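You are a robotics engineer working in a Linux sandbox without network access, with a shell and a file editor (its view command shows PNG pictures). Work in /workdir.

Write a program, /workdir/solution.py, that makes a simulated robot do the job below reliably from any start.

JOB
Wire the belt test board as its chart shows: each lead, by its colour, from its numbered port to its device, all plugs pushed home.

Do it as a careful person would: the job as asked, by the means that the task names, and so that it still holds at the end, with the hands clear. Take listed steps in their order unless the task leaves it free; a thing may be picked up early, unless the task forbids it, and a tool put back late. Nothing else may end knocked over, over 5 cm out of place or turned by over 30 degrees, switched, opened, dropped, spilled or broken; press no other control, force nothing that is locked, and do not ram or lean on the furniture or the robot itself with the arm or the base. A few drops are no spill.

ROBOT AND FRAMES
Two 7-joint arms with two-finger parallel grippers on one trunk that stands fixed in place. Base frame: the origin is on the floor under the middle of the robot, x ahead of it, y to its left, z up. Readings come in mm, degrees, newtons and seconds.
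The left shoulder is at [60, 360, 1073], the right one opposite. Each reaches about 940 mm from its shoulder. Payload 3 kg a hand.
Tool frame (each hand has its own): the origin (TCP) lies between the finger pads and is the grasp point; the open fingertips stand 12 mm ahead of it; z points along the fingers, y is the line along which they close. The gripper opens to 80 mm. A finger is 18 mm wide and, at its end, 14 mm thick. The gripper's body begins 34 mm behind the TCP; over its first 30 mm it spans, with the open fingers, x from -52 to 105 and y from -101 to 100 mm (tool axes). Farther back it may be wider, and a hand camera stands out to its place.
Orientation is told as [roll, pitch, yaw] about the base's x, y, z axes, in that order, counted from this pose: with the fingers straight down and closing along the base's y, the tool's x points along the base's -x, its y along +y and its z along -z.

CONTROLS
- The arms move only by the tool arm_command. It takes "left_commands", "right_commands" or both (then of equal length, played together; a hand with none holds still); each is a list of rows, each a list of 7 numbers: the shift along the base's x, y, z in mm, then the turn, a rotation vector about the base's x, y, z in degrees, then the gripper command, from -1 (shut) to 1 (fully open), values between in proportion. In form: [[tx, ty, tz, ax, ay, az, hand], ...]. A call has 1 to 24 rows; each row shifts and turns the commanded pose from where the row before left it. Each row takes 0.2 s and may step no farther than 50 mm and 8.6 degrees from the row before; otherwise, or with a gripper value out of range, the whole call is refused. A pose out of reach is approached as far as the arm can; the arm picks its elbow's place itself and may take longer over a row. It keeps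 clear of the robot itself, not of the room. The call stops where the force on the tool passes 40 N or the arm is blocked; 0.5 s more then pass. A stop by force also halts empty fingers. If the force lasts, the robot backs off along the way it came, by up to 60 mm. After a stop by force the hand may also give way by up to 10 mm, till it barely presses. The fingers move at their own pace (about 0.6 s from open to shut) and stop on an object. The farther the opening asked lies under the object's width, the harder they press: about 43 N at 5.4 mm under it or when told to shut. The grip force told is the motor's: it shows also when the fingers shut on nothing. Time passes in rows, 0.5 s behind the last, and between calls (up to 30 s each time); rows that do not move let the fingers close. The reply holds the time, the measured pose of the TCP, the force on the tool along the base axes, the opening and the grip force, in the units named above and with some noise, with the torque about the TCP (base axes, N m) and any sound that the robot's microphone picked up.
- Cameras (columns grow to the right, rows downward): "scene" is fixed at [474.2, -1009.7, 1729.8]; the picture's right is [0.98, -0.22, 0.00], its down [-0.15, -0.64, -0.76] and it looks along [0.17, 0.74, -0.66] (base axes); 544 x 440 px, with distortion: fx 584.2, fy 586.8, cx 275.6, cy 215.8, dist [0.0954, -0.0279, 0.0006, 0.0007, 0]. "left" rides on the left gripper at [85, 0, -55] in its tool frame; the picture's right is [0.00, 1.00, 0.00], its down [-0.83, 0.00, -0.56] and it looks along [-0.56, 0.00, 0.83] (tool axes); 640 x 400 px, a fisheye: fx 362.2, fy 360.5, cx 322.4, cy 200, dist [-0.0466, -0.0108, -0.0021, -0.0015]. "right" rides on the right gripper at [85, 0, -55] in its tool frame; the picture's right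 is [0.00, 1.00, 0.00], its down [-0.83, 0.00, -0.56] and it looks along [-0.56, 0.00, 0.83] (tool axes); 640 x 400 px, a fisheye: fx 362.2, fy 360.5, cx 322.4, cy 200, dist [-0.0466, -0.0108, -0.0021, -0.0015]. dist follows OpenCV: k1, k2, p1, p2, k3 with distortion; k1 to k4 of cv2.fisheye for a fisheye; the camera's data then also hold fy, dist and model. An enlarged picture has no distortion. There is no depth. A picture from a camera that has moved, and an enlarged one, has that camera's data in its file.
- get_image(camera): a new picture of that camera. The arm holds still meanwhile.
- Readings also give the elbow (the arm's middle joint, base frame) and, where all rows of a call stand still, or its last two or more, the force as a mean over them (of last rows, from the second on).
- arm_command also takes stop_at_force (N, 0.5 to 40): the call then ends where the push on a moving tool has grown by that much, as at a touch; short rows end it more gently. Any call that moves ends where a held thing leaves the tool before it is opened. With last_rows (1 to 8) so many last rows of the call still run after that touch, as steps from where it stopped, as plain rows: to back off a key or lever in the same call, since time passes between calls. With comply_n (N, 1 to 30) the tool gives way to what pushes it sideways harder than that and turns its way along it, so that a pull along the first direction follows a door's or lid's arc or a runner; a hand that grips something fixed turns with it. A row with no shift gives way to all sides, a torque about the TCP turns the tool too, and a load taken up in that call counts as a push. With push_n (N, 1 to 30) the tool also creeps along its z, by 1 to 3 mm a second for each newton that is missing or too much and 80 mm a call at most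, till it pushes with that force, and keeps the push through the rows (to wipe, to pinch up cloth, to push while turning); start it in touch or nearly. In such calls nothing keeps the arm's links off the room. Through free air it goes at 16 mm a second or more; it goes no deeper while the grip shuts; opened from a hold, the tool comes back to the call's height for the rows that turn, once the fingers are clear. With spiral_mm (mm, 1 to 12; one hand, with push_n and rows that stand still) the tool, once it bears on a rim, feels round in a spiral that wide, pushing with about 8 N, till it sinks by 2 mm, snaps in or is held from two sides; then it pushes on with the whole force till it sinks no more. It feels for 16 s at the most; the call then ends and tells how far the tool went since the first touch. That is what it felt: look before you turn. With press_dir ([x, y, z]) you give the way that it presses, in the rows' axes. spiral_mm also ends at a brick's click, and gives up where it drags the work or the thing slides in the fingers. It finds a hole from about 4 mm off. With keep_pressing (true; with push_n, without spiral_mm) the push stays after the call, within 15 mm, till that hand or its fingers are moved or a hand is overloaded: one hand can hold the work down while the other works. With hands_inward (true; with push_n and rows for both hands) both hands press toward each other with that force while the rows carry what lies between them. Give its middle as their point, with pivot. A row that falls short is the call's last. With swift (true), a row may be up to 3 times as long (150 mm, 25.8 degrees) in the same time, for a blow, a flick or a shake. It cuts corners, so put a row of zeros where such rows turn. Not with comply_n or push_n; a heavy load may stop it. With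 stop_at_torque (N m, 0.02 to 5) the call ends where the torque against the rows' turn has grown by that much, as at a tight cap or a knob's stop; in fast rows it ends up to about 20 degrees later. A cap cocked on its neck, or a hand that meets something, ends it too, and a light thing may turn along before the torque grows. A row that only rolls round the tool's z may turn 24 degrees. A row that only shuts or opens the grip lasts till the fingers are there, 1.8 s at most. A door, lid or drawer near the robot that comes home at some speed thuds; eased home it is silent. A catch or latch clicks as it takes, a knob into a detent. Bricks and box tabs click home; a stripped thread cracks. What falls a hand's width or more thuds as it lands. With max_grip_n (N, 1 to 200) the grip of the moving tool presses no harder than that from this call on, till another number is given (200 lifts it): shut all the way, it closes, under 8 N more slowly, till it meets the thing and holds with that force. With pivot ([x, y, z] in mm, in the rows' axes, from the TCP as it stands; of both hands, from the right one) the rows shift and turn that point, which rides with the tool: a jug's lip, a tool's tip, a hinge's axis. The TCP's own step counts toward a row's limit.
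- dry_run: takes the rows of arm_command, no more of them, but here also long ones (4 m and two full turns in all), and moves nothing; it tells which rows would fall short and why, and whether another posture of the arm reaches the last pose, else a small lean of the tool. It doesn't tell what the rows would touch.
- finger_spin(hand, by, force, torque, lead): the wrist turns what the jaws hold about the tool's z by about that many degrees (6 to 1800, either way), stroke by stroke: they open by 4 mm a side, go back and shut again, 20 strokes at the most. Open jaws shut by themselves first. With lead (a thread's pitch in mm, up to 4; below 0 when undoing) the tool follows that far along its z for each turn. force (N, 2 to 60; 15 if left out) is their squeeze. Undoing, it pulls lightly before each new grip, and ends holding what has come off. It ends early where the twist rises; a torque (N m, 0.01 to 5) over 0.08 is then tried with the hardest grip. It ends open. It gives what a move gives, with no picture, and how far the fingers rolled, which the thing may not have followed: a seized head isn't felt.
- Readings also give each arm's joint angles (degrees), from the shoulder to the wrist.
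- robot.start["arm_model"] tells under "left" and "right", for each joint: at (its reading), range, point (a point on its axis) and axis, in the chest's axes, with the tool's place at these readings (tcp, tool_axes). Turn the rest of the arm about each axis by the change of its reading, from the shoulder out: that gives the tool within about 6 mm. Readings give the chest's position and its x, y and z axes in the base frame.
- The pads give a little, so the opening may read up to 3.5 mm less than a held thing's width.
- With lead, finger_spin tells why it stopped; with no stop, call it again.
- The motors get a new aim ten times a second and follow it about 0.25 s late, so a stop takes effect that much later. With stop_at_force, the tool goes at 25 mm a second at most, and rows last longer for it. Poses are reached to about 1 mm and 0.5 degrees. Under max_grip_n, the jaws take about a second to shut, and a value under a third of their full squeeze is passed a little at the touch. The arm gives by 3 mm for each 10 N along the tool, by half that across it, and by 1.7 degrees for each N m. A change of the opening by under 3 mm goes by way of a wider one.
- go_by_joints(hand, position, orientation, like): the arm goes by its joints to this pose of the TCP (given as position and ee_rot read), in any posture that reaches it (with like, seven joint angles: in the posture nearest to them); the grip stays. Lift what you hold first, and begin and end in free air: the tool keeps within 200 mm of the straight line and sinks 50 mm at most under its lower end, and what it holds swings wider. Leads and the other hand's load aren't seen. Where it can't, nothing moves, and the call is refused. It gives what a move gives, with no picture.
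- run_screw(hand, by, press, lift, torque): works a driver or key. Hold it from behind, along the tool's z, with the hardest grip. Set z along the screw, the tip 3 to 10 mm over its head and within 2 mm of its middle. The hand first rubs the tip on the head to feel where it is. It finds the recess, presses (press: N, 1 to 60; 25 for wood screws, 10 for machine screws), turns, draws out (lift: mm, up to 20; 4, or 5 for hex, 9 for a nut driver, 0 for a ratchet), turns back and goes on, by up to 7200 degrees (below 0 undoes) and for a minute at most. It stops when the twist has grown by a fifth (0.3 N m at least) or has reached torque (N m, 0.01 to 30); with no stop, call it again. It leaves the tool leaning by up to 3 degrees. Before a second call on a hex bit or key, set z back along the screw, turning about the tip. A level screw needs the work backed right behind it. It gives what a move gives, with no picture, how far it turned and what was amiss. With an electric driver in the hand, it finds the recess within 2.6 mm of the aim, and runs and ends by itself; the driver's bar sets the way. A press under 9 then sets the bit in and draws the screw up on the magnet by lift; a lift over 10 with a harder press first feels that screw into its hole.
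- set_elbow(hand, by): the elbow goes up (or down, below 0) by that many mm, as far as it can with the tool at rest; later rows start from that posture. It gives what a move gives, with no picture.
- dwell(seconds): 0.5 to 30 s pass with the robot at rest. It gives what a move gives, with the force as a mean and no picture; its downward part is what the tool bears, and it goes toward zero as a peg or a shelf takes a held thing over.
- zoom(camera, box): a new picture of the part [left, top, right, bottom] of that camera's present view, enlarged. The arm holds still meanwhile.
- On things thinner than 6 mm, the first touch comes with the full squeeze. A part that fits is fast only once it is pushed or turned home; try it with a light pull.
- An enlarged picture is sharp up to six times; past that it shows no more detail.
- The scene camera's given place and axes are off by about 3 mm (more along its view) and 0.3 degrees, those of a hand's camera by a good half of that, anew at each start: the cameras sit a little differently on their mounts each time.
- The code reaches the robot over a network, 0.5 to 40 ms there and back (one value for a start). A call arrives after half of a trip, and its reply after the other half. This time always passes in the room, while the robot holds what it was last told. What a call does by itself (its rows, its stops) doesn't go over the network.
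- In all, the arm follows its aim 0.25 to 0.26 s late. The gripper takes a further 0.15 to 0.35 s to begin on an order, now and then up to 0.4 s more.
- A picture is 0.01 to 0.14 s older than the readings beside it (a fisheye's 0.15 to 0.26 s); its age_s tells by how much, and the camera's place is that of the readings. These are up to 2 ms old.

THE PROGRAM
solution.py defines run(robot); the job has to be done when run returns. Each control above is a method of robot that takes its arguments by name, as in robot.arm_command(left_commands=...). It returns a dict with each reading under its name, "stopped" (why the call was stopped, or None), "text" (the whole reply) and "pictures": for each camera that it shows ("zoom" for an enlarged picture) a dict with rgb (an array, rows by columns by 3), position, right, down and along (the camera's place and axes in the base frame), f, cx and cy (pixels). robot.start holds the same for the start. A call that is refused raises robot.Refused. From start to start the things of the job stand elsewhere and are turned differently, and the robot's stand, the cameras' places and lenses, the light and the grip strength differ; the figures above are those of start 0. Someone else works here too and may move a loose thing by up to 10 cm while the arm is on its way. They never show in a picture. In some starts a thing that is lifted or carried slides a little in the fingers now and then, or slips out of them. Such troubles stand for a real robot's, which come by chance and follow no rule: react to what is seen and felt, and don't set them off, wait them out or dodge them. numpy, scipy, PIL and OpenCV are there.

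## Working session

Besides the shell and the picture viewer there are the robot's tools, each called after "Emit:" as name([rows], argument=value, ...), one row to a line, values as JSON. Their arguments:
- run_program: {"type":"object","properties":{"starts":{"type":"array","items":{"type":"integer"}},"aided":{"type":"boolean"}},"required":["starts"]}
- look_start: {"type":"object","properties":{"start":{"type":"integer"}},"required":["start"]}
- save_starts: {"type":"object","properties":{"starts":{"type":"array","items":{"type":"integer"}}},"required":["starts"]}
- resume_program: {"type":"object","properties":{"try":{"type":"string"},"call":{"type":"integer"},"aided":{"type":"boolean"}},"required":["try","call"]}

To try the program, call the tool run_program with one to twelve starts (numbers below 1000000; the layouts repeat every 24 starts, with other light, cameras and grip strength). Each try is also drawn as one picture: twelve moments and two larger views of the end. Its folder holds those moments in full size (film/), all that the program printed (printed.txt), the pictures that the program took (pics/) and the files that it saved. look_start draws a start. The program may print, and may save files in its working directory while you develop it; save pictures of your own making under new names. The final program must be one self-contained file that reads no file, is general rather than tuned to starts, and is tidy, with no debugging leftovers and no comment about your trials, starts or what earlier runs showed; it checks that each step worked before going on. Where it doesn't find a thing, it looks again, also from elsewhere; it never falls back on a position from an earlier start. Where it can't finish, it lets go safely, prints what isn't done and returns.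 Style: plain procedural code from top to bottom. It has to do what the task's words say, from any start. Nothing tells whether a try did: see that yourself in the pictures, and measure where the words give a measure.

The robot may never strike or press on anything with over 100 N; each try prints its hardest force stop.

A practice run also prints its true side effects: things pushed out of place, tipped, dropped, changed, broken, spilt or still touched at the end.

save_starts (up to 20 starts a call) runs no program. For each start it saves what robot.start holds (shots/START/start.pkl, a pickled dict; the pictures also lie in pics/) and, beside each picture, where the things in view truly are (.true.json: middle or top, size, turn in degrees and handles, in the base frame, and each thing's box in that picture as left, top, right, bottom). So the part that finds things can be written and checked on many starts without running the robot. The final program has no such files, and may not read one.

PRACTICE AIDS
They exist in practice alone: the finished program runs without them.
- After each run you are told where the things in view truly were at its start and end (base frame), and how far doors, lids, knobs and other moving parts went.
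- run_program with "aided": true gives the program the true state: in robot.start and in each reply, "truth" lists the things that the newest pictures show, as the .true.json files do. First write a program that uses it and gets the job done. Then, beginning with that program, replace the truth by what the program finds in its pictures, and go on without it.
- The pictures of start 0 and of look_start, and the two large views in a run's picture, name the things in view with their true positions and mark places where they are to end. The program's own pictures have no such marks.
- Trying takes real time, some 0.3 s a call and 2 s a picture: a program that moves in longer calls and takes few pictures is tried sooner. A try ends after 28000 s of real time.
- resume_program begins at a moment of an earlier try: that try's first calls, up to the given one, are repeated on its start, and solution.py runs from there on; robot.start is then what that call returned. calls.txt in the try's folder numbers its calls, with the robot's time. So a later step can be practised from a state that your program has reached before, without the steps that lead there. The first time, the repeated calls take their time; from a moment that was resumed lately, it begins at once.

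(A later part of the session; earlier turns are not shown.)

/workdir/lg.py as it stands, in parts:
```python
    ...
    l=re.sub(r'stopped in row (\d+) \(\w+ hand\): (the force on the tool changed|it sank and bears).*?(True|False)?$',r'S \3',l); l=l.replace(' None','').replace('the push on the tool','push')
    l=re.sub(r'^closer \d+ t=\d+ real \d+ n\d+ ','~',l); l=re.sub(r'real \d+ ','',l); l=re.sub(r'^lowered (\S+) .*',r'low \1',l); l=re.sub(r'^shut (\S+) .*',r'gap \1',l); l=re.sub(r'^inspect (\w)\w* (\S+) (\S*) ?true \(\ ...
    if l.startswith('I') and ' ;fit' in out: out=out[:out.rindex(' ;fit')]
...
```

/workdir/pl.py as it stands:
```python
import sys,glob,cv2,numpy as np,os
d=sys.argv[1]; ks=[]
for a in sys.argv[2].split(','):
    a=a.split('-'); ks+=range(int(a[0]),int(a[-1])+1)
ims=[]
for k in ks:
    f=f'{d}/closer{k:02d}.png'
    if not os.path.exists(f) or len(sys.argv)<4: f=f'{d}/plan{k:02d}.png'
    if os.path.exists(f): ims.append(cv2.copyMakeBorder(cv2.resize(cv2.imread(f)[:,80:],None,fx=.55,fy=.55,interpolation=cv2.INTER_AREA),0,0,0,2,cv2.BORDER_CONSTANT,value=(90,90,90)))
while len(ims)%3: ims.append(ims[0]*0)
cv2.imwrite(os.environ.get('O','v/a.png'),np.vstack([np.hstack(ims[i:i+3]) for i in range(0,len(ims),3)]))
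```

View /workdir/v/a.png

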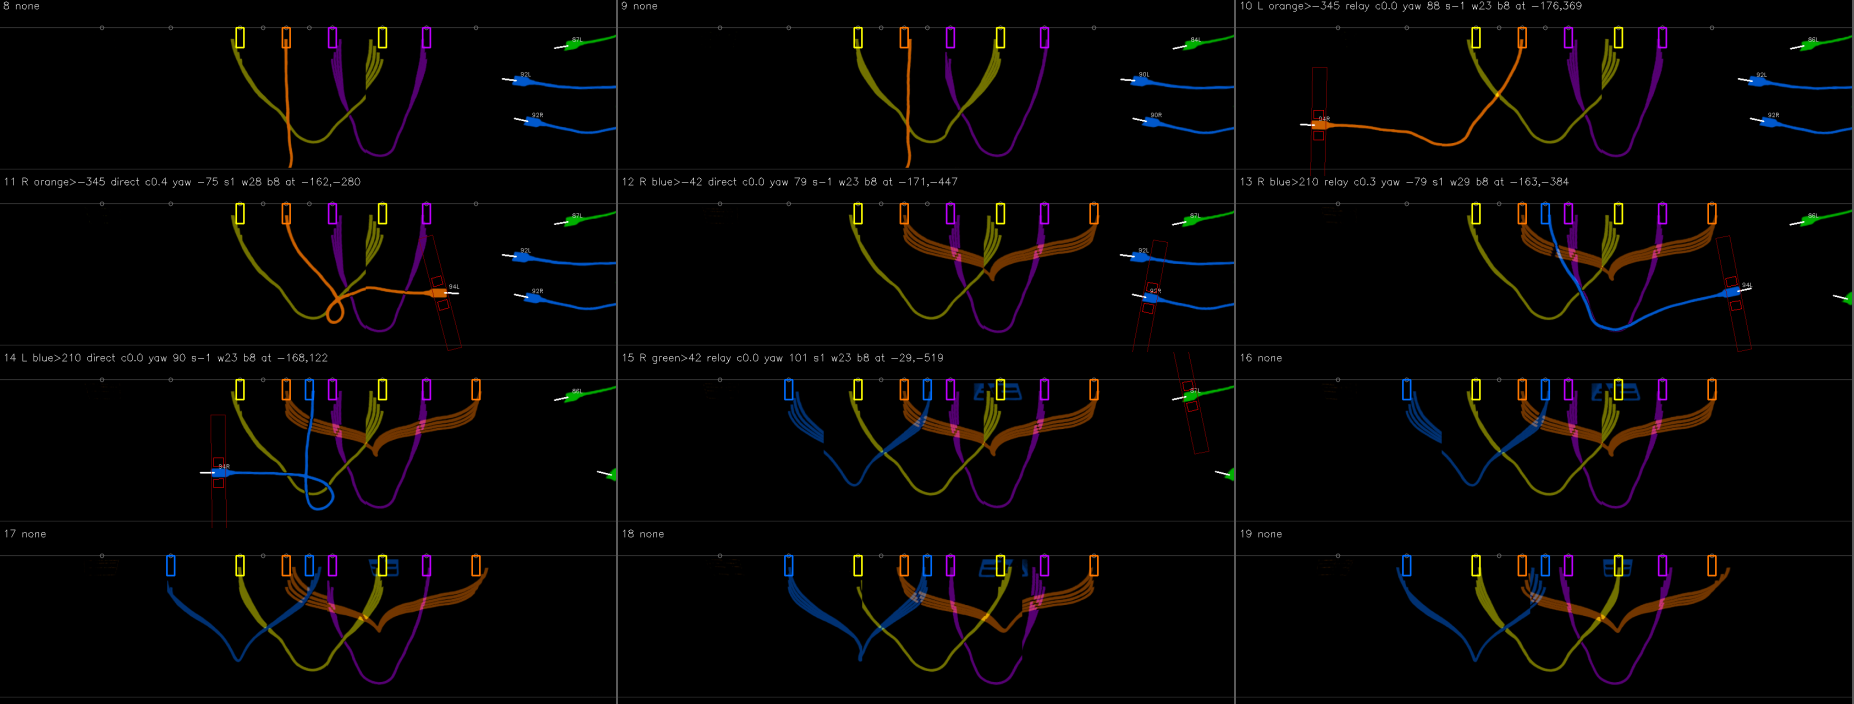

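```bash
cd /workdir && awk '/^plan 15/,/^plan 16/' runs/034_start114/log.txt | cut -c1-220; ls runs/034_start114/film; cat at.py | head -20; echo; for f in runs/02[568]_*/log.txt runs/034_*/log.txt; do awk -v f=$f '/^plan/{p=$0; t=0} /^tow/{t=$2} /^spot/{ if (t) print substr(f,6,12), substr(p,1,8), substr(p,index(p," n")+5,34), "tow", t, $0}' $f; done | sed 's/np.float64//;s/array//' | cut -c1-170
```

```text
plan 15 t=722 real 1692 n396 R green>42 relay c0.0 yaw 101 s1 w23 b8 at -29,-519
unwind right [  7.  10.  10. 118.  -1.  55.  18.] [  3.  10.  16. 118.  -6.  54. -49.] None
closer 15 t=730 real 1700 n400 R green>42 relay c0.0 yaw 101 s1 w23 b8 at -33,-506
lowered 0.8 False 14.0
shut 13.7 41.5 [ -31.3 -508.9   14.7]
tow -318 2.5 False
carry True None 13.7 [ 0.5  0.4 -0.9]
carry False stopped in row 16 (right hand): the force on the tool changed by as much as was asked; the commanded pose now lies on the row's line, as far along as the tool got 13.6 [-0.2  0.1 -3.4]
outside [-314. -585.  130.] [-108. -452.  406.]
carry True None 13.6 [1.1 0.6 0.5]
carry True None 13.6 [ 0.8 -0.1 -0.9]
carry True None 13.6 [ 0.3  0.1 -0.6]
spot (array([-208.,   48.,   14.]), np.float64(75.0))
carry True None 13.6 [ 0.5 -0.2 -0.4]
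carry True None 13.6 [0.5 0.5 0. ]
carry True None 13.6 [-0.6  0.3 -0.3]
unwind right [  4.  48.  53.  78. -35.  74.  57.] [36. 35.  4. 80. -1. 68. 40.] None
leads {}
plan 16 t=821 real 1926 n429 none
00_0s.png
01_29s.png
02_82s.png
03_110s.png
04_163s.png
05_208s.png
06_291s.png
07_361s.png
08_498s.png
09_614s.png
10_809s.png
11_864s.png
import sys,glob,re
d=sys.argv[1]; t0,t1=map(float,sys.argv[2:4])
ts=[float(l.split()[1]) for l in open(d+'/calls.txt') if l.split()[3] in('get_image','zoom')]
fs=sorted((f for f in glob.glob(d+'/pics/*.png') if not f.split('/')[-1].startswith('000')),key=lambda f:int(f.split('/')[-1].split('_')[0]))
if len(ts)!=len(fs): print('mismatch',len(ts),len(fs),file=sys.stderr)
print(' '.join(f for t,f in zip(ts,fs) if t0<=t<=t1))

025_start30/ plan 9 t  L yellow>84 direct c2.2 yaw -82 s tow 414 spot (([-160.,   48.,   14.]), (-75.0))
025_start42/ plan 18   R green>42 relay c0.0 yaw 104 s-1 tow -308 spot (([-172.,   48.,   14.]), (75.0))
026_start31/ plan 16   R blue>-42 direct c4.3 yaw 73 s1  tow -382 spot (([-184.,   16.,   14.]), (90.0))
026_start47/ plan 13   L yellow>84 direct c0.1 yaw -116  tow 414 spot (([-160.,   48.,   14.]), (-75.0))
028_start66/ plan 23   R green>42 relay c0.0 yaw 111 s1  tow -308 spot (([-184.,   48.,   14.]), (75.0))
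034_start114 plan 15   R green>42 relay c0.0 yaw 101 s1  tow -318 spot (([-208.,   48.,   14.]), (75.0))
```

```bash
cd /workdir && python3 - <<'EOF'
import cv2,numpy as np,subprocess
fs=subprocess.check_output(['python3','at.py','runs/034_start114','800','822']).decode().split()
print(fs)
a=cv2.imread('runs/034_start114/film/10_809s.png'); 
ims=[cv2.resize(a,(int(a.shape[1]*400/a.shape[0]),400))]+[cv2.imread(f)[::-1,::-1] for f in fs[:2]]
cv2.imwrite('v/b.png',np.hstack(ims))
EOF
python3 pl.py runs/025_start42 18-20; cp v/a.png v/c1.png; python3 pl.py runs/028_start66 23-25; cp v/a.png v/c2.png; python3 pl.py runs/026_start31 16-18; cp v/a.png v/c3.png;  python3 pl.py runs/025_start30 9-11; python3 - <<'EOF'
import cv2,numpy as np
ims=[cv2.imread('/workdir/v/'+f+'.png') for f in('c1','c2','c3','a')]
cv2.imwrite('/workdir/v/a.png',np.vstack(ims))
EOF
```

```text
['runs/034_start114/pics/473_right.png', 'runs/034_start114/pics/476_right.png', 'runs/034_start114/pics/478_left.png']
```

View /workdir/v/b.png

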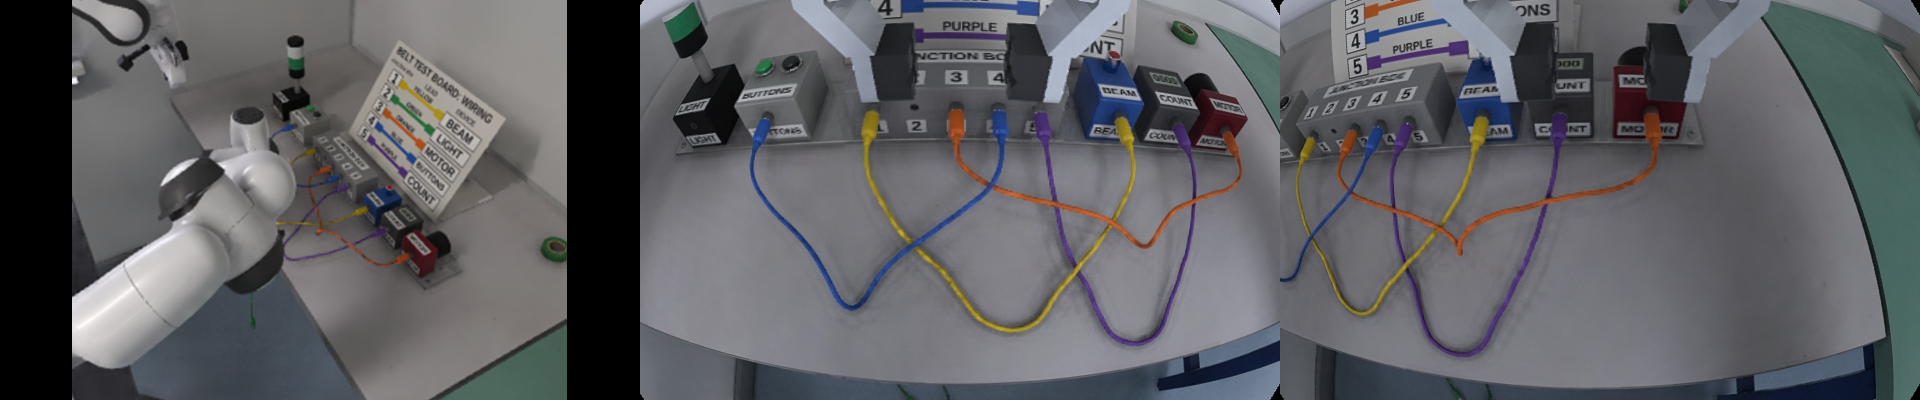

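View /workdir/v/a.png

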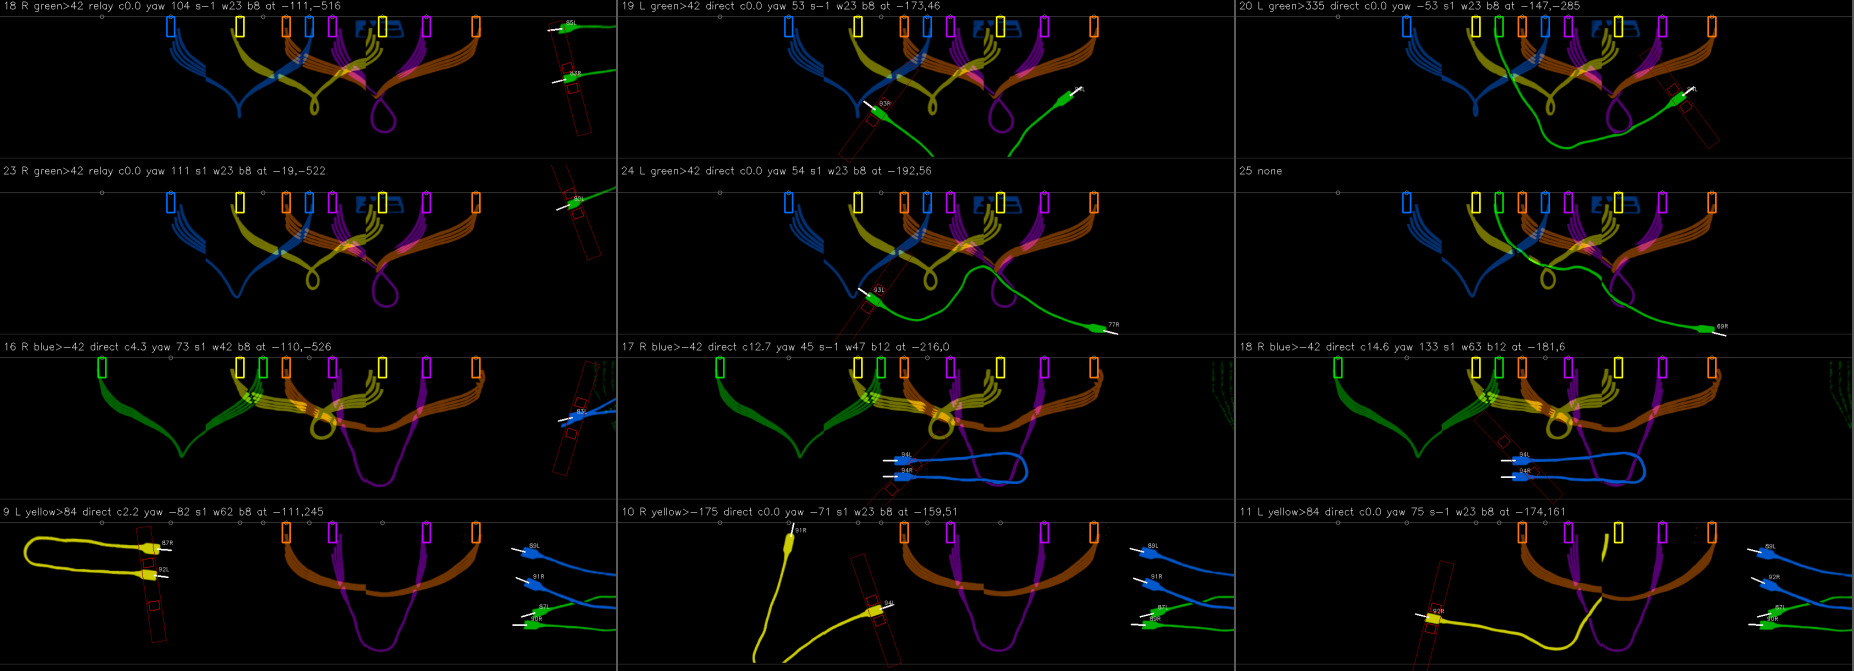

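```bash
cd /workdir && cp -r src src_v8 && wc -l src/* && cat src/e_plan.py
```

```text
  284 src/a_base.py
   66 src/b_board.py
  180 src/c_calib.py
  230 src/d_survey.py
  398 src/e_plan.py
  277 src/f_handle.py
   95 src/g_run.py
 1530 total
# ---------------------------------------------------------------- where a hand can go

def wound_yaw(job, hand, places, yaws):
    """The yaws, counted on so that the wrist is nearest to the middle of its range."""
    middle = bearing(job, hand, places)[0] + SIDE[hand] * np.mean(WRIST_RANGE)
    return middle + wrap(yaws - middle)


def within_reach(job, hand, places, yaws, lean=LEAN, roll=0.0):
    """Whether the arm can take these poses in its ordinary posture."""
    ahead, aside, up = tool_axes(0.0, lean, roll)[:, 2]
    fingers = ahead * heading(yaws) + aside * heading(yaws + 90) + [0, 0, up]
    out = places - to_board(job, SHOULDER * [1, SIDE[hand], 1])
    wrist = out - 207 * fingers - 88 * unit(out - fingers * (out * fingers).sum(-1, keepdims=True))
    twist = SIDE[hand] * (wound_yaw(job, hand, places, yaws) - bearing(job, hand, places)[0])
    return (np.linalg.norm(wrist, axis=-1) < ARM_LENGTH) & (twist > WRIST_RANGE[0]) & (twist < WRIST_RANGE[1])


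def socket_roll(job, hand, socket):
    """The roll toward its own shoulder that lets a hand reach a socket on the robot's other side."""
    across = -SIDE[hand] * (job.origin[1] + socket)
    return -SIDE[hand] * float(np.clip((across - 45) / 4.5, 0, 12))


def serves(job, hand, socket, lean=LEAN + 6):
    """Whether the hand can push a plug home in that socket."""
    place = np.array([SEATED_X - 4, socket, SOCKET_Z + 6])
    return within_reach(job, hand, place, 0.0, lean, socket_roll(job, hand, socket))


def server(job, socket):
    """The hand whose shoulder is nearer to a socket."""
    return min(HANDS, key=lambda hand: bearing(job, hand, np.array([0.0, socket, 0]))[1])


def hand_points(places, yaws, widths):
    """Points on the underside of the hand at these poses and openings."""
    parts = [(*patch([-13, 13], np.linspace(-90, 90, 13)), 33), (*patch([-20, 0, 20], [-105, -92, 92, 105]), 45),
             (*patch([30, 52], [-14, 0, 14]), 45), (*patch([-70, -88, -105], [-22, 0, 22]), 42),
             (*patch([-9, 9], [-27, 27]), 25), (*patch([-9, 9], [-15.5, -1, 1, 15.5]), -12)]
    ahead, aside = (np.concatenate([part[k] for part in parts]).astype(float) for k in (0, 1))
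    up = np.concatenate([np.full(len(part[0]), float(part[2])) for part in parts])
    aside = aside + np.sign(aside) * (up < 30) * np.reshape(widths, (-1, 1)) / 2
    cos, sin = np.cos(np.radians(LEAN)), np.sin(np.radians(LEAN))
    return spread(places, yaws, ahead * cos - up * sin, aside) + np.outer(ahead * sin + up * cos, [0, 0, 1])


def is_clear(job, places, yaws, widths=30.0):
    """Whether the hand keeps off the board, the plugs in it and the cable right behind them."""
    x, y, z = np.moveaxis(hand_points(places, yaws, widths), -1, 0)
    beyond = past_sockets(job, y)
    clash = (beyond < 55) & ((x > 25) | (x > -5) & (z < BOX_HEIGHT)) | (beyond < PLATE_RIM) & (x > -11) & (z < 8)
    clash |= (y > HAND_ROOM[1]) | (y < -HAND_ROOM[-1])
    behind = np.clip(-50 - x, 0, None)
    low = (behind < 40) & (z < SOCKET_Z + PLUG_RADIUS + 4 - 0.7 * behind)
    for _, socket in seated_plugs(job):
        clash |= low & (np.abs(y - socket) < PLUG_RADIUS + 6 + 0.4 * behind)
    return ~clash.any(1)


# ---------------------------------------------------------------- choosing a grasp

def plug_map(plugs):
    """Where these plugs lie, their bare ends included."""
    filled = np.zeros(MAP.shape[:2], bool)
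    for plug in plugs:
        for along, radius in (((-24.0, PLUG_TIP - PIN_LENGTH), PLUG_RADIUS), ((0.0, PLUG_TIP), 4.0)):
            shape = patch(np.arange(*along, 0.5), np.arange(-radius, radius, 0.5))
            filled[cell(spread(plug.place, plug.yaw, *shape))] = True
    return filled


def clutter_map(job, masks, plugs):
    """What lies on the bench: 1 for the cable of a loose lead, 3 for plugs and for finished leads."""
    cables = np.max([mask * (1 if open_sockets(job, colour) else 3) for colour, mask in masks.items()], 0)
    return np.where(plug_map(plugs), np.float32(3), cables)


def holds(plug, errand):
    """Where to hold a plug's body or cable for an errand: places, directions, distances back from its middle, doubts.

    The doubt is high where the plug is unclear, or where the cable may be two strands."""
    if errand.kind == "wire":
        back = GRIP_BACK + np.array([0.0, 4, -4])
        doubt = 70 * max(0.75 - plug.score, 0)
        return plug.place - back[:, None] * heading(plug.yaw), np.full(3, plug.yaw), back, np.full(3, doubt)
    found = np.zeros((0, 6))
    points, distance = MAP[np.isfinite(plug.distance)], plug.distance[np.isfinite(plug.distance)]
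    for along in range(125, 256, 10) if errand.kind == "pull" else range(38, 147, 9):
        ring = points[np.abs(distance - along) < 1.5]
        while len(ring):
            here = np.linalg.norm(ring - ring[0], axis=1) < 7
            away = np.linalg.norm(points - ring[here].mean(0), axis=1)
            near = (away < 11) & (np.abs(distance - along) < 14)
            ring = ring[~here]
            if 50 < near.sum() < 185:
                offsets = points[near] - points[near].mean(0)
                line = np.linalg.svd(offsets, full_matrices=False)[2][0]
                line *= -np.sign((offsets @ line) @ distance[near]) or 1
                bulk = ((away < 20) & (distance > 22)).sum()
                found = np.vstack([found, [*points[near].mean(0), direction(line), along, bulk]])
    doubt = 8 * np.clip(found[:, 5] / np.percentile([*found[:, 5], 260], 25) - 1.2, 0, None)
    return found[:, :3], found[:, 3], found[:, 4], doubt


def grasps(job, masks, plugs, plug, errand):
    """Ways to take hold of a plug or its cable, with what they cost in risk, as a record of arrays."""
    clutter = clutter_map(job, masks, plugs)
    places, lines, back, doubt = holds(plug, errand)
    on_body = errand.kind == "wire"
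    k, flip, skew, shift = (grid.ravel() for grid in np.meshgrid(
        np.arange(len(back)), [0] if on_body else [0, 180],
        [0, 15, -15, 30, -30, 43, -43] + [57, -57] * (not on_body), [0, 3, -3, 8, -8, 17, -17]))
    radius = PLUG_RADIUS if on_body else CABLE_RADIUS + 0.8
    width = 2 * (10 * np.tan(np.radians(np.abs(skew))) + radius / np.cos(np.radians(skew)) + 4 + np.abs(shift))
    k, flip, skew, shift, width = (a[width <= 80] for a in (k, flip, skew, shift, width))
    yaw = lines[k] + flip + skew
    place = places[k] + shift[:, None] * heading(yaw + 90) + [0, 0, GRASP_Z]

    ahead, aside = patch(np.arange(-10.0, 11, 2.5), np.arange(-1.0, 17, 2.5))
    under = sum(clutter[cell(spread(place, yaw, ahead, side * (aside + width[:, None] / 2)))].sum(1)
                for side in (1, -1))
    ahead, aside = patch(np.arange(-9.0, 10, 3), np.linspace(-0.5, 0.5, 21))
    points = spread(place, yaw, ahead, aside * width[:, None])
    between = cell(points)
    own = np.abs(ndimage.minimum_filter(plug.distance, 5)[between] - back[k, None]) < 25 + np.abs(skew[:, None]) / 2
    own &= np.abs(((points - places[k, None]) * heading(lines[k, None] + 90)).sum(-1)) < radius + 5
    own |= on_body & ndimage.maximum_filter(plug_map([plug]), 3)[between]
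    own &= ~plug_map([other for other in plugs if other is not plug])[between]
    caught = (clutter[between] * ~own).sum(1) * width / 40
    cost = doubt[k] + 0.22 * under + 0.6 * caught + (skew / 25) ** 2 + np.abs(shift) / 9
    cost += np.clip(-place[:, 0] - (BENCH_DEPTH - 15), 0, None) / (1 if on_body else 12)
    cost += NO_WAY * ~is_clear(job, place, yaw, width)
    for miss in job.misses:
        if miss.plug.colour == plug.colour:
            apart = np.linalg.norm(place - miss.place, axis=1)
            cost += 2.0 * ((np.abs(wrap(yaw - miss.yaw)) < 25) & (apart < 14))
            cost += 2.5 * ((apart < 35) & (on_body == miss.on_body))
    return Record(place=place, yaw=yaw, flip=flip, skew=skew, width=width, back=back[k], cost=cost)


def pull_facing(plugs, plug, places, yaws, side):
    """The hand's yaw at the end of a pull to that side, with the lead's plugs trailing straight behind it."""
    trailing = np.mean([other.place for other in plugs if other.colour == plug.colour], 0) - places
    return yaws + wrap(-90.0 * side - direction(trailing))


def best_grasp(job, masks, plugs, plug, ways, errand, hand):
    """The hand's cheapest grasp for an errand. A direct grasp takes a plug to its socket without laying it down."""
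    yaw = wound_yaw(job, hand, ways.place, ways.yaw)
    line = yaw - ways.flip - ways.skew
    cost = ways.cost + NO_WAY * ~within_reach(job, hand, ways.place, yaw)
    if errand.kind == "pull":
        facing = pull_facing(plugs, plug, ways.place, yaw, errand.side)
        cost += np.abs(ways.back - HALF_LEAD) / 30 + np.clip(np.abs(facing) - 95, 0, None) / 5
        cost += np.abs(facing - ways.skew) / 30
    elif errand.kind == "shift":
        cost += ways.back / 60 + ways.flip / 180 + np.abs(wrap(line - plug.yaw)) / 25
        cost += sum(3.0 * (np.abs(ways.back - back) < 22) for back in job.shifts[plug.colour])
    else:
        cost += np.abs(ways.back - GRIP_BACK) / 5 + np.clip(np.abs(yaw) - 110, 0, None) / 40
    options = []
    for back in np.unique(ways.back[cost < NO_WAY]):
        k = np.where(ways.back == back, cost, np.inf).argmin()
        grasp = Record(cost=cost[k], plug=plug, errand=errand, hand=hand, on_body=errand.kind == "wire",
                       direct=errand.kind == "wire" and serves(job, hand, errand.socket), place=ways.place[k],
                       yaw=yaw[k], line=line[k], skew=ways.skew[k], width=ways.width[k], back=back)
        if errand.kind == "shift":
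            grasp.target = shift_target(job, masks, plugs, grasp)
            grasp.cost += grasp.target.cost
        options.append((grasp, 0))
    return cheapest(options) or Record(cost=NO_WAY)


# ---------------------------------------------------------------- choosing where things go

def crowding(job, masks, plugs, colour, spots, yaws, blur=10):
    """The cost of laying a plug at these spots, from the other leads that lie there."""
    clutter = clutter_map(job, {**masks, colour: 0 * masks[colour]}, [plug for plug in plugs if plug.colour != colour])
    around = spread(spots, yaws, *patch([-18.0, 4.0], [-20.0, 0, 20]))
    return 45 * cv2.GaussianBlur(clutter, (0, 0), blur)[cell(around)].mean(1)


def used_before(job, colour, spots):
    """How often a plug of that lead has been laid near these spots."""
    return sum(np.linalg.norm(spots - place, axis=1) < 35 for own, place in job.laid if own == colour)


def ready_pose(job, hand, socket):
    """Where and how the hand waits with a plug for that socket."""
    return np.array([-68.0, socket, CARRY_Z]), 0.0, LEAN, socket_roll(job, hand, socket)


def anchor_of(job, plugs, plug, socket):
    """The place at which the lead's other half stays while this plug goes to a socket; None if it needs a tow."""
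    if job.plugged[plug.colour]:
        return np.array([-50.0, job.plugged[plug.colour][0], 0.0])
    for other in plugs:
        if (other.colour == plug.colour and abs(other.place[1] - plug.place[1]) > 200
                and abs(plug.place[1] - socket) < 170 and 230 < abs(other.place[1] - socket) < 410):
            return other.place
    return None


def tow_plan(job, masks, plugs, colour, bend, hand, socket):
    """How to tow a lead to a socket so that its other plug comes to lie well.

    It names that plug's spot, the hand's top place, and the place before the bench where the lead comes free
    if it hangs over an edge. The lead folds most readily to the side to which it bends of itself."""
    own = np.vstack([MAP[masks[colour] > 0.5], [0.0, socket, 0.0]])
    inside = np.minimum(own[:, 0] + BENCH_DEPTH + 1, own[:, 1] + BENCH_SIDE)
    outside = [-BENCH_DEPTH - 60.0, np.clip(own[inside.argmin(), 1], 15 - BENCH_SIDE, HAND_ROOM[1] - 130), 130.0]
    missing = sum(plug.colour == colour and plug.score > 0.6 for plug in plugs) < len(open_sockets(job, colour))
    may_snag = own[:, 1].min() < 4 - BENCH_SIDE

    span, side = patch(np.arange(220.0, 411, 10), [1, -1])
    spot = np.array([REST_X, socket, GRASP_Z]) + np.outer(side * span, [0, 1, 0])
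    top = np.array([TOW_X - 12 * may_snag, socket, TOW_Z]) + np.outer(side * span, [0, 1.17, 0])
    cost = np.clip(330 - span, 0, None) / 25 + np.abs(span - 340) / 80 + 2.0 * (side != bend)
    cost += 0.6 * crowding(job, masks, plugs, colour, spot, 60.0 * side, 22) + 2.0 * used_before(job, colour, spot)
    cost += NO_WAY * ~(within_reach(job, hand, top, 0.0, TOW_LEAN) & (side * top[:, 1] < HAND_ROOM[1] - 110)
                       & within_reach(job, hand, *ready_pose(job, hand, socket)))
    k = cost.argmin()
    return Record(cost=cost[k], spot=spot[k], top=top[k], outside=np.array(outside), may_snag=may_snag,
                  overhanging=missing and inside.min() < 4)


def shift_target(job, masks, plugs, grasp):
    """Where to take a pinched cable so that its plug swings away from the lead's other plug and lies free."""
    plug, hand = grasp.plug, grasp.hand
    turn, skew = patch(np.outer([1, -1], np.arange(8.0, 33, 4)), [grasp.skew, 0, 25, -25, 45, -45])
    spot = at_height(plug.place, GRASP_Z) + HALF_LEAD * (heading(plug.yaw + turn) - heading(plug.yaw))
    swing = heading(grasp.line + turn * (1 + grasp.back / 160)) - heading(grasp.line)
    place, yaw = grasp.place + (HALF_LEAD - grasp.back) * swing, grasp.yaw - grasp.skew + turn + skew
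    mate = next((other.place for other in plugs if other.colour == plug.colour and other is not plug),
                plug.place + 30 * plug.side * heading(plug.yaw + 90))
    across = turn * ((mate - plug.place) @ heading(plug.yaw + 90)) > 0
    cost = np.abs(np.abs(turn) - 12) / 16 + np.abs(skew) / 40 + 4.0 * across
    cost += np.clip(60 - np.linalg.norm((spot - mate)[:, :2], axis=1), 0, None) / 6
    cost += 0.5 * crowding(job, masks, plugs, plug.colour, spot, plug.yaw + turn)
    cost += sum(1.5 * ~is_clear(job, spot, plug.yaw + turn + error) for error in (-30, 0, 30))
    cost += 2.0 * used_before(job, plug.colour, spot)
    good = (np.minimum(spot[:, 0], place[:, 0]) > 45 - BENCH_DEPTH) & (spot[:, 0] < -25)
    good &= (np.abs(spot[:, 1]) < BENCH_SIDE - 45) & within_reach(job, hand, place, yaw)
    good &= is_clear(job, place, yaw) & is_clear(job, (grasp.place + place) / 2, (grasp.yaw + yaw) / 2)
    good &= np.abs(wound_yaw(job, hand, place, yaw) - yaw) < 1
    cost += NO_WAY * ~good
    k = cost.argmin()
    return Record(cost=cost[k], spot=spot[k], place=place[k], yaw=yaw[k], lift=16.0 + 20 * across[k])


def relay_spot(job, masks, plugs, grasp, anchor):
    """Where to lay a plug so that a hand can take it to its socket: its place and yaw, or None.

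    anchor is the place by which the lead's other half stays."""
    colour, socket = grasp.plug.colour, grasp.errand.socket
    x, y, yaw = (grid.ravel() for grid in np.meshgrid(
        np.arange(-208.0, -111, 12), np.arange(-432.0, 433, 16), np.arange(-105.0, 106, 15)))
    spot = np.stack([x, y, np.full_like(x, GRASP_Z)], -1)
    inward = np.array([10.0, 0, 0])
    takers = [hand for hand in HANDS if serves(job, hand, socket) and abs(socket_roll(job, hand, socket)) < 8]
    good = within_reach(job, grasp.hand, spot, yaw)
    good &= np.any([within_reach(job, hand, spot + inward, yaw - 15) & within_reach(job, hand, spot + inward, yaw + 15)
                    for hand in takers], 0)
    good[good] = is_clear(job, spot[good], yaw[good])
    if not good.any():
        return None
    spot, yaw = spot[good], yaw[good]
    cost = np.abs(spot[:, 0] + 165) / 40 + np.abs(spot[:, 1] - socket) / 300
    cost += sum(2.0 * ~is_clear(job, spot + inward, yaw + turn) for turn in (-20, 20))
    cost += np.max([crowding(job, masks, plugs, colour, spot - slid * heading(yaw), yaw) for slid in (0, 12, 24)], 0)
    cost += 2.0 * used_before(job, colour, spot)
    hinge = spot - HALF_LEAD * heading(yaw)
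    span = np.linalg.norm((hinge - anchor)[:, :2], axis=1)
    cost += np.clip(np.abs(hinge[:, 0] + 150) - 75, 0, None) / 15
    cost += np.clip(span - 190, 0, None) / 15 + np.clip(150 - span, 0, None) / 60
    cost += np.clip(1.5 - np.abs(spot[:, 1] - anchor[1]) / 50, 0, None)
    return spot[cost.argmin()], yaw[cost.argmin()]


def pull_target(job, masks, plugs, grasp):
    """Where to take a pinched cable so that its lead lies straight in a free lane at the side: lane, place, yaw."""
    plug, side = grasp.plug, grasp.errand.side
    own = np.array([other.place for other in plugs if other.colour == plug.colour])
    others = all_but(masks, plug.colour) * (side * MAP[..., 1] > grasp.errand.limit - 30)
    taken = [job.lanes[colour][-1:] for colour in COLOURS if colour != plug.colour and not job.plugged[colour]]
    lane = min(PULL_LANES, key=lambda x: (others * np.exp(-((MAP[..., 0] - x) / 45) ** 2)).sum() / 6
               + abs(x - own[:, 0].mean()) + 300 * taken.count([x]))
    length = np.linalg.norm(own - grasp.place, axis=1).max()
    out = min(grasp.errand.limit + PULL_LANES[lane] + length, HAND_ROOM[side] - 110)
    aside = np.clip(plug.place[0] - own[:, 0].mean(), -22, 22) * (grasp.back < HALF_LEAD - 25)
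    return lane, np.array([lane + aside, side * out, DRAG_Z]), pull_facing(plugs, plug, grasp.place, grasp.yaw, side)


# ---------------------------------------------------------------- choosing what to do

def loop_limit(job, colour, side):
    """How far to that side the lead's loop claims the bench once it is plugged in."""
    return max(side * y for y in job.wiring[colour]) + 45


def pull_errand(job, colour, side):
    """The errand to pull a lead to its side, past the loops of as many others as there is room for."""
    limits = [loop_limit(job, other, side) for other in COLOURS if other != colour and open_sockets(job, other)]
    limits = [limit for limit in limits if limit + HALF_LEAD + 140 < HAND_ROOM[side]]
    return Record(kind="pull", side=side, limit=max(limits)) if limits and len(job.lanes[colour]) < 3 else None


def leads_in_way(job, masks, colour):
    """The untouched leads on which this one's loop would come to lie, each with the errand that clears it or None."""
    y = MAP[0, :, 1]
    claimed = (y < loop_limit(job, colour, 1) - 15) & (-y < loop_limit(job, colour, -1) - 15)
    found = {}
    for other in COLOURS:
        amount = (masks[other] > 0.5).sum(0)
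        if other != colour and not job.plugged[other] and amount[claimed].sum() > 60:
            middle = y @ amount / amount.sum()
            errand = abs(middle) > 170 and pull_errand(job, other, int(np.sign(middle)))
            found[other] = errand if errand and errand.limit >= loop_limit(job, colour, errand.side) else None
    return found


def lead_cost(job, masks, plugs, colour):
    """How unwise it is to wire this lead next. A begun lead comes first; then one that lies on top and in front."""
    cost = 2.0 * sum(miss.plug.colour == colour for miss in job.misses)
    if job.plugged[colour]:
        return cost - 60
    cost += 3.0 * min(times_covered(masks[colour]), 3) - 10.0 * (colour in [own for own, _ in job.laid[-1:]])
    cost += np.mean([plug.place[0] for plug in plugs if plug.colour == colour]) / 50
    return cost + sum(4 if errand else 30 for errand in leads_in_way(job, masks, colour).values())


def cheapest(options):
    """Of grasps, each with an extra cost, the cheapest that is possible, or None."""
    options = [(grasp.cost + extra, grasp) for grasp, extra in options if grasp.cost + extra < NO_WAY]
    return min(options, key=lambda option: option[0])[1] if options else None


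def pull_grasp(job, masks, plugs, colour):
    """The grasp that clears another lead out of this one's way, or None."""
    errands = leads_in_way(job, masks, colour)
    options = []
    for plug in plugs:
        errand = errands.get(plug.colour)
        if errand:
            hand = "left" if errand.side > 0 else "right"
            ways = grasps(job, masks, plugs, plug, errand)
            options.append((best_grasp(job, masks, plugs, plug, ways, errand, hand),
                            4 * times_covered(masks[plug.colour]) - errand.side * plug.hinge[1] / 100))
    return cheapest(options)


def wiring_grasp(job, masks, plugs, colour):
    """The grasp that best brings one of this lead's plugs toward one of its sockets, or None.

    A lead that is loose at both ends might slide off the bench, so it is seldom laid down on the way."""
    options = []
    for plug in (plug for plug in plugs if plug.colour == colour):
        ways = grasps(job, masks, plugs, plug, Record(kind="wire"))
        for socket, hand in product(open_sockets(job, colour), HANDS):
            grasp = best_grasp(job, masks, plugs, plug, ways, Record(kind="wire", socket=socket), hand)
            if grasp.cost >= NO_WAY:
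                continue
            extra = abs(socket_roll(job, hand, socket)) / 6 if grasp.direct else RELAY_COST
            if anchor_of(job, plugs, plug, socket) is None:
                extra += tow_plan(job, masks, plugs, colour, plug.side, hand, socket).cost + (3 if grasp.direct else 15)
            options.append((grasp, extra))
    return cheapest([(grasp, extra) for grasp, extra in options if grasp.cost < WORST_GRASP]) or cheapest(options)


def shift_grasp(job, masks, plugs, colour):
    """The pinch of this lead's cable that best frees one of its plugs, or None."""
    errand = Record(kind="shift")
    options = []
    for plug in (plug for plug in plugs if plug.colour == colour):
        ways = grasps(job, masks, plugs, plug, errand)
        options += [(best_grasp(job, masks, plugs, plug, ways, errand, hand), 0) for hand in HANDS]
    return cheapest(options)


def next_step(job, masks, plugs):
    """The lead to work on now and the grasp to make. Without a grasp, the begun lead has to be laid anew."""
    colours = [colour for colour in COLOURS
               if len(job.plugged[colour]) == 1 or any(plug.colour == colour for plug in plugs)]
    DEBUG("leads", {c[0]: round(float(lead_cost(job, masks, plugs, c)), 1) for c in colours})
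    for colour in sorted(colours, key=lambda colour: lead_cost(job, masks, plugs, colour)):
        grasp = wiring_grasp(job, masks, plugs, colour)
        if job.plugged[colour]:
            return colour, grasp if grasp and grasp.cost < WORST_GRASP else None
        if grasp is None or grasp.cost > FAIR_GRASP:
            options = [(grasp, 0), (shift_grasp(job, masks, plugs, colour), len(job.shifts[colour]) - 2)]
            grasp = cheapest([option for option in options if option[0]])
        grasp = pull_grasp(job, masks, plugs, colour) or grasp
        if grasp:
            return grasp.plug.colour, grasp
    return None, None
```

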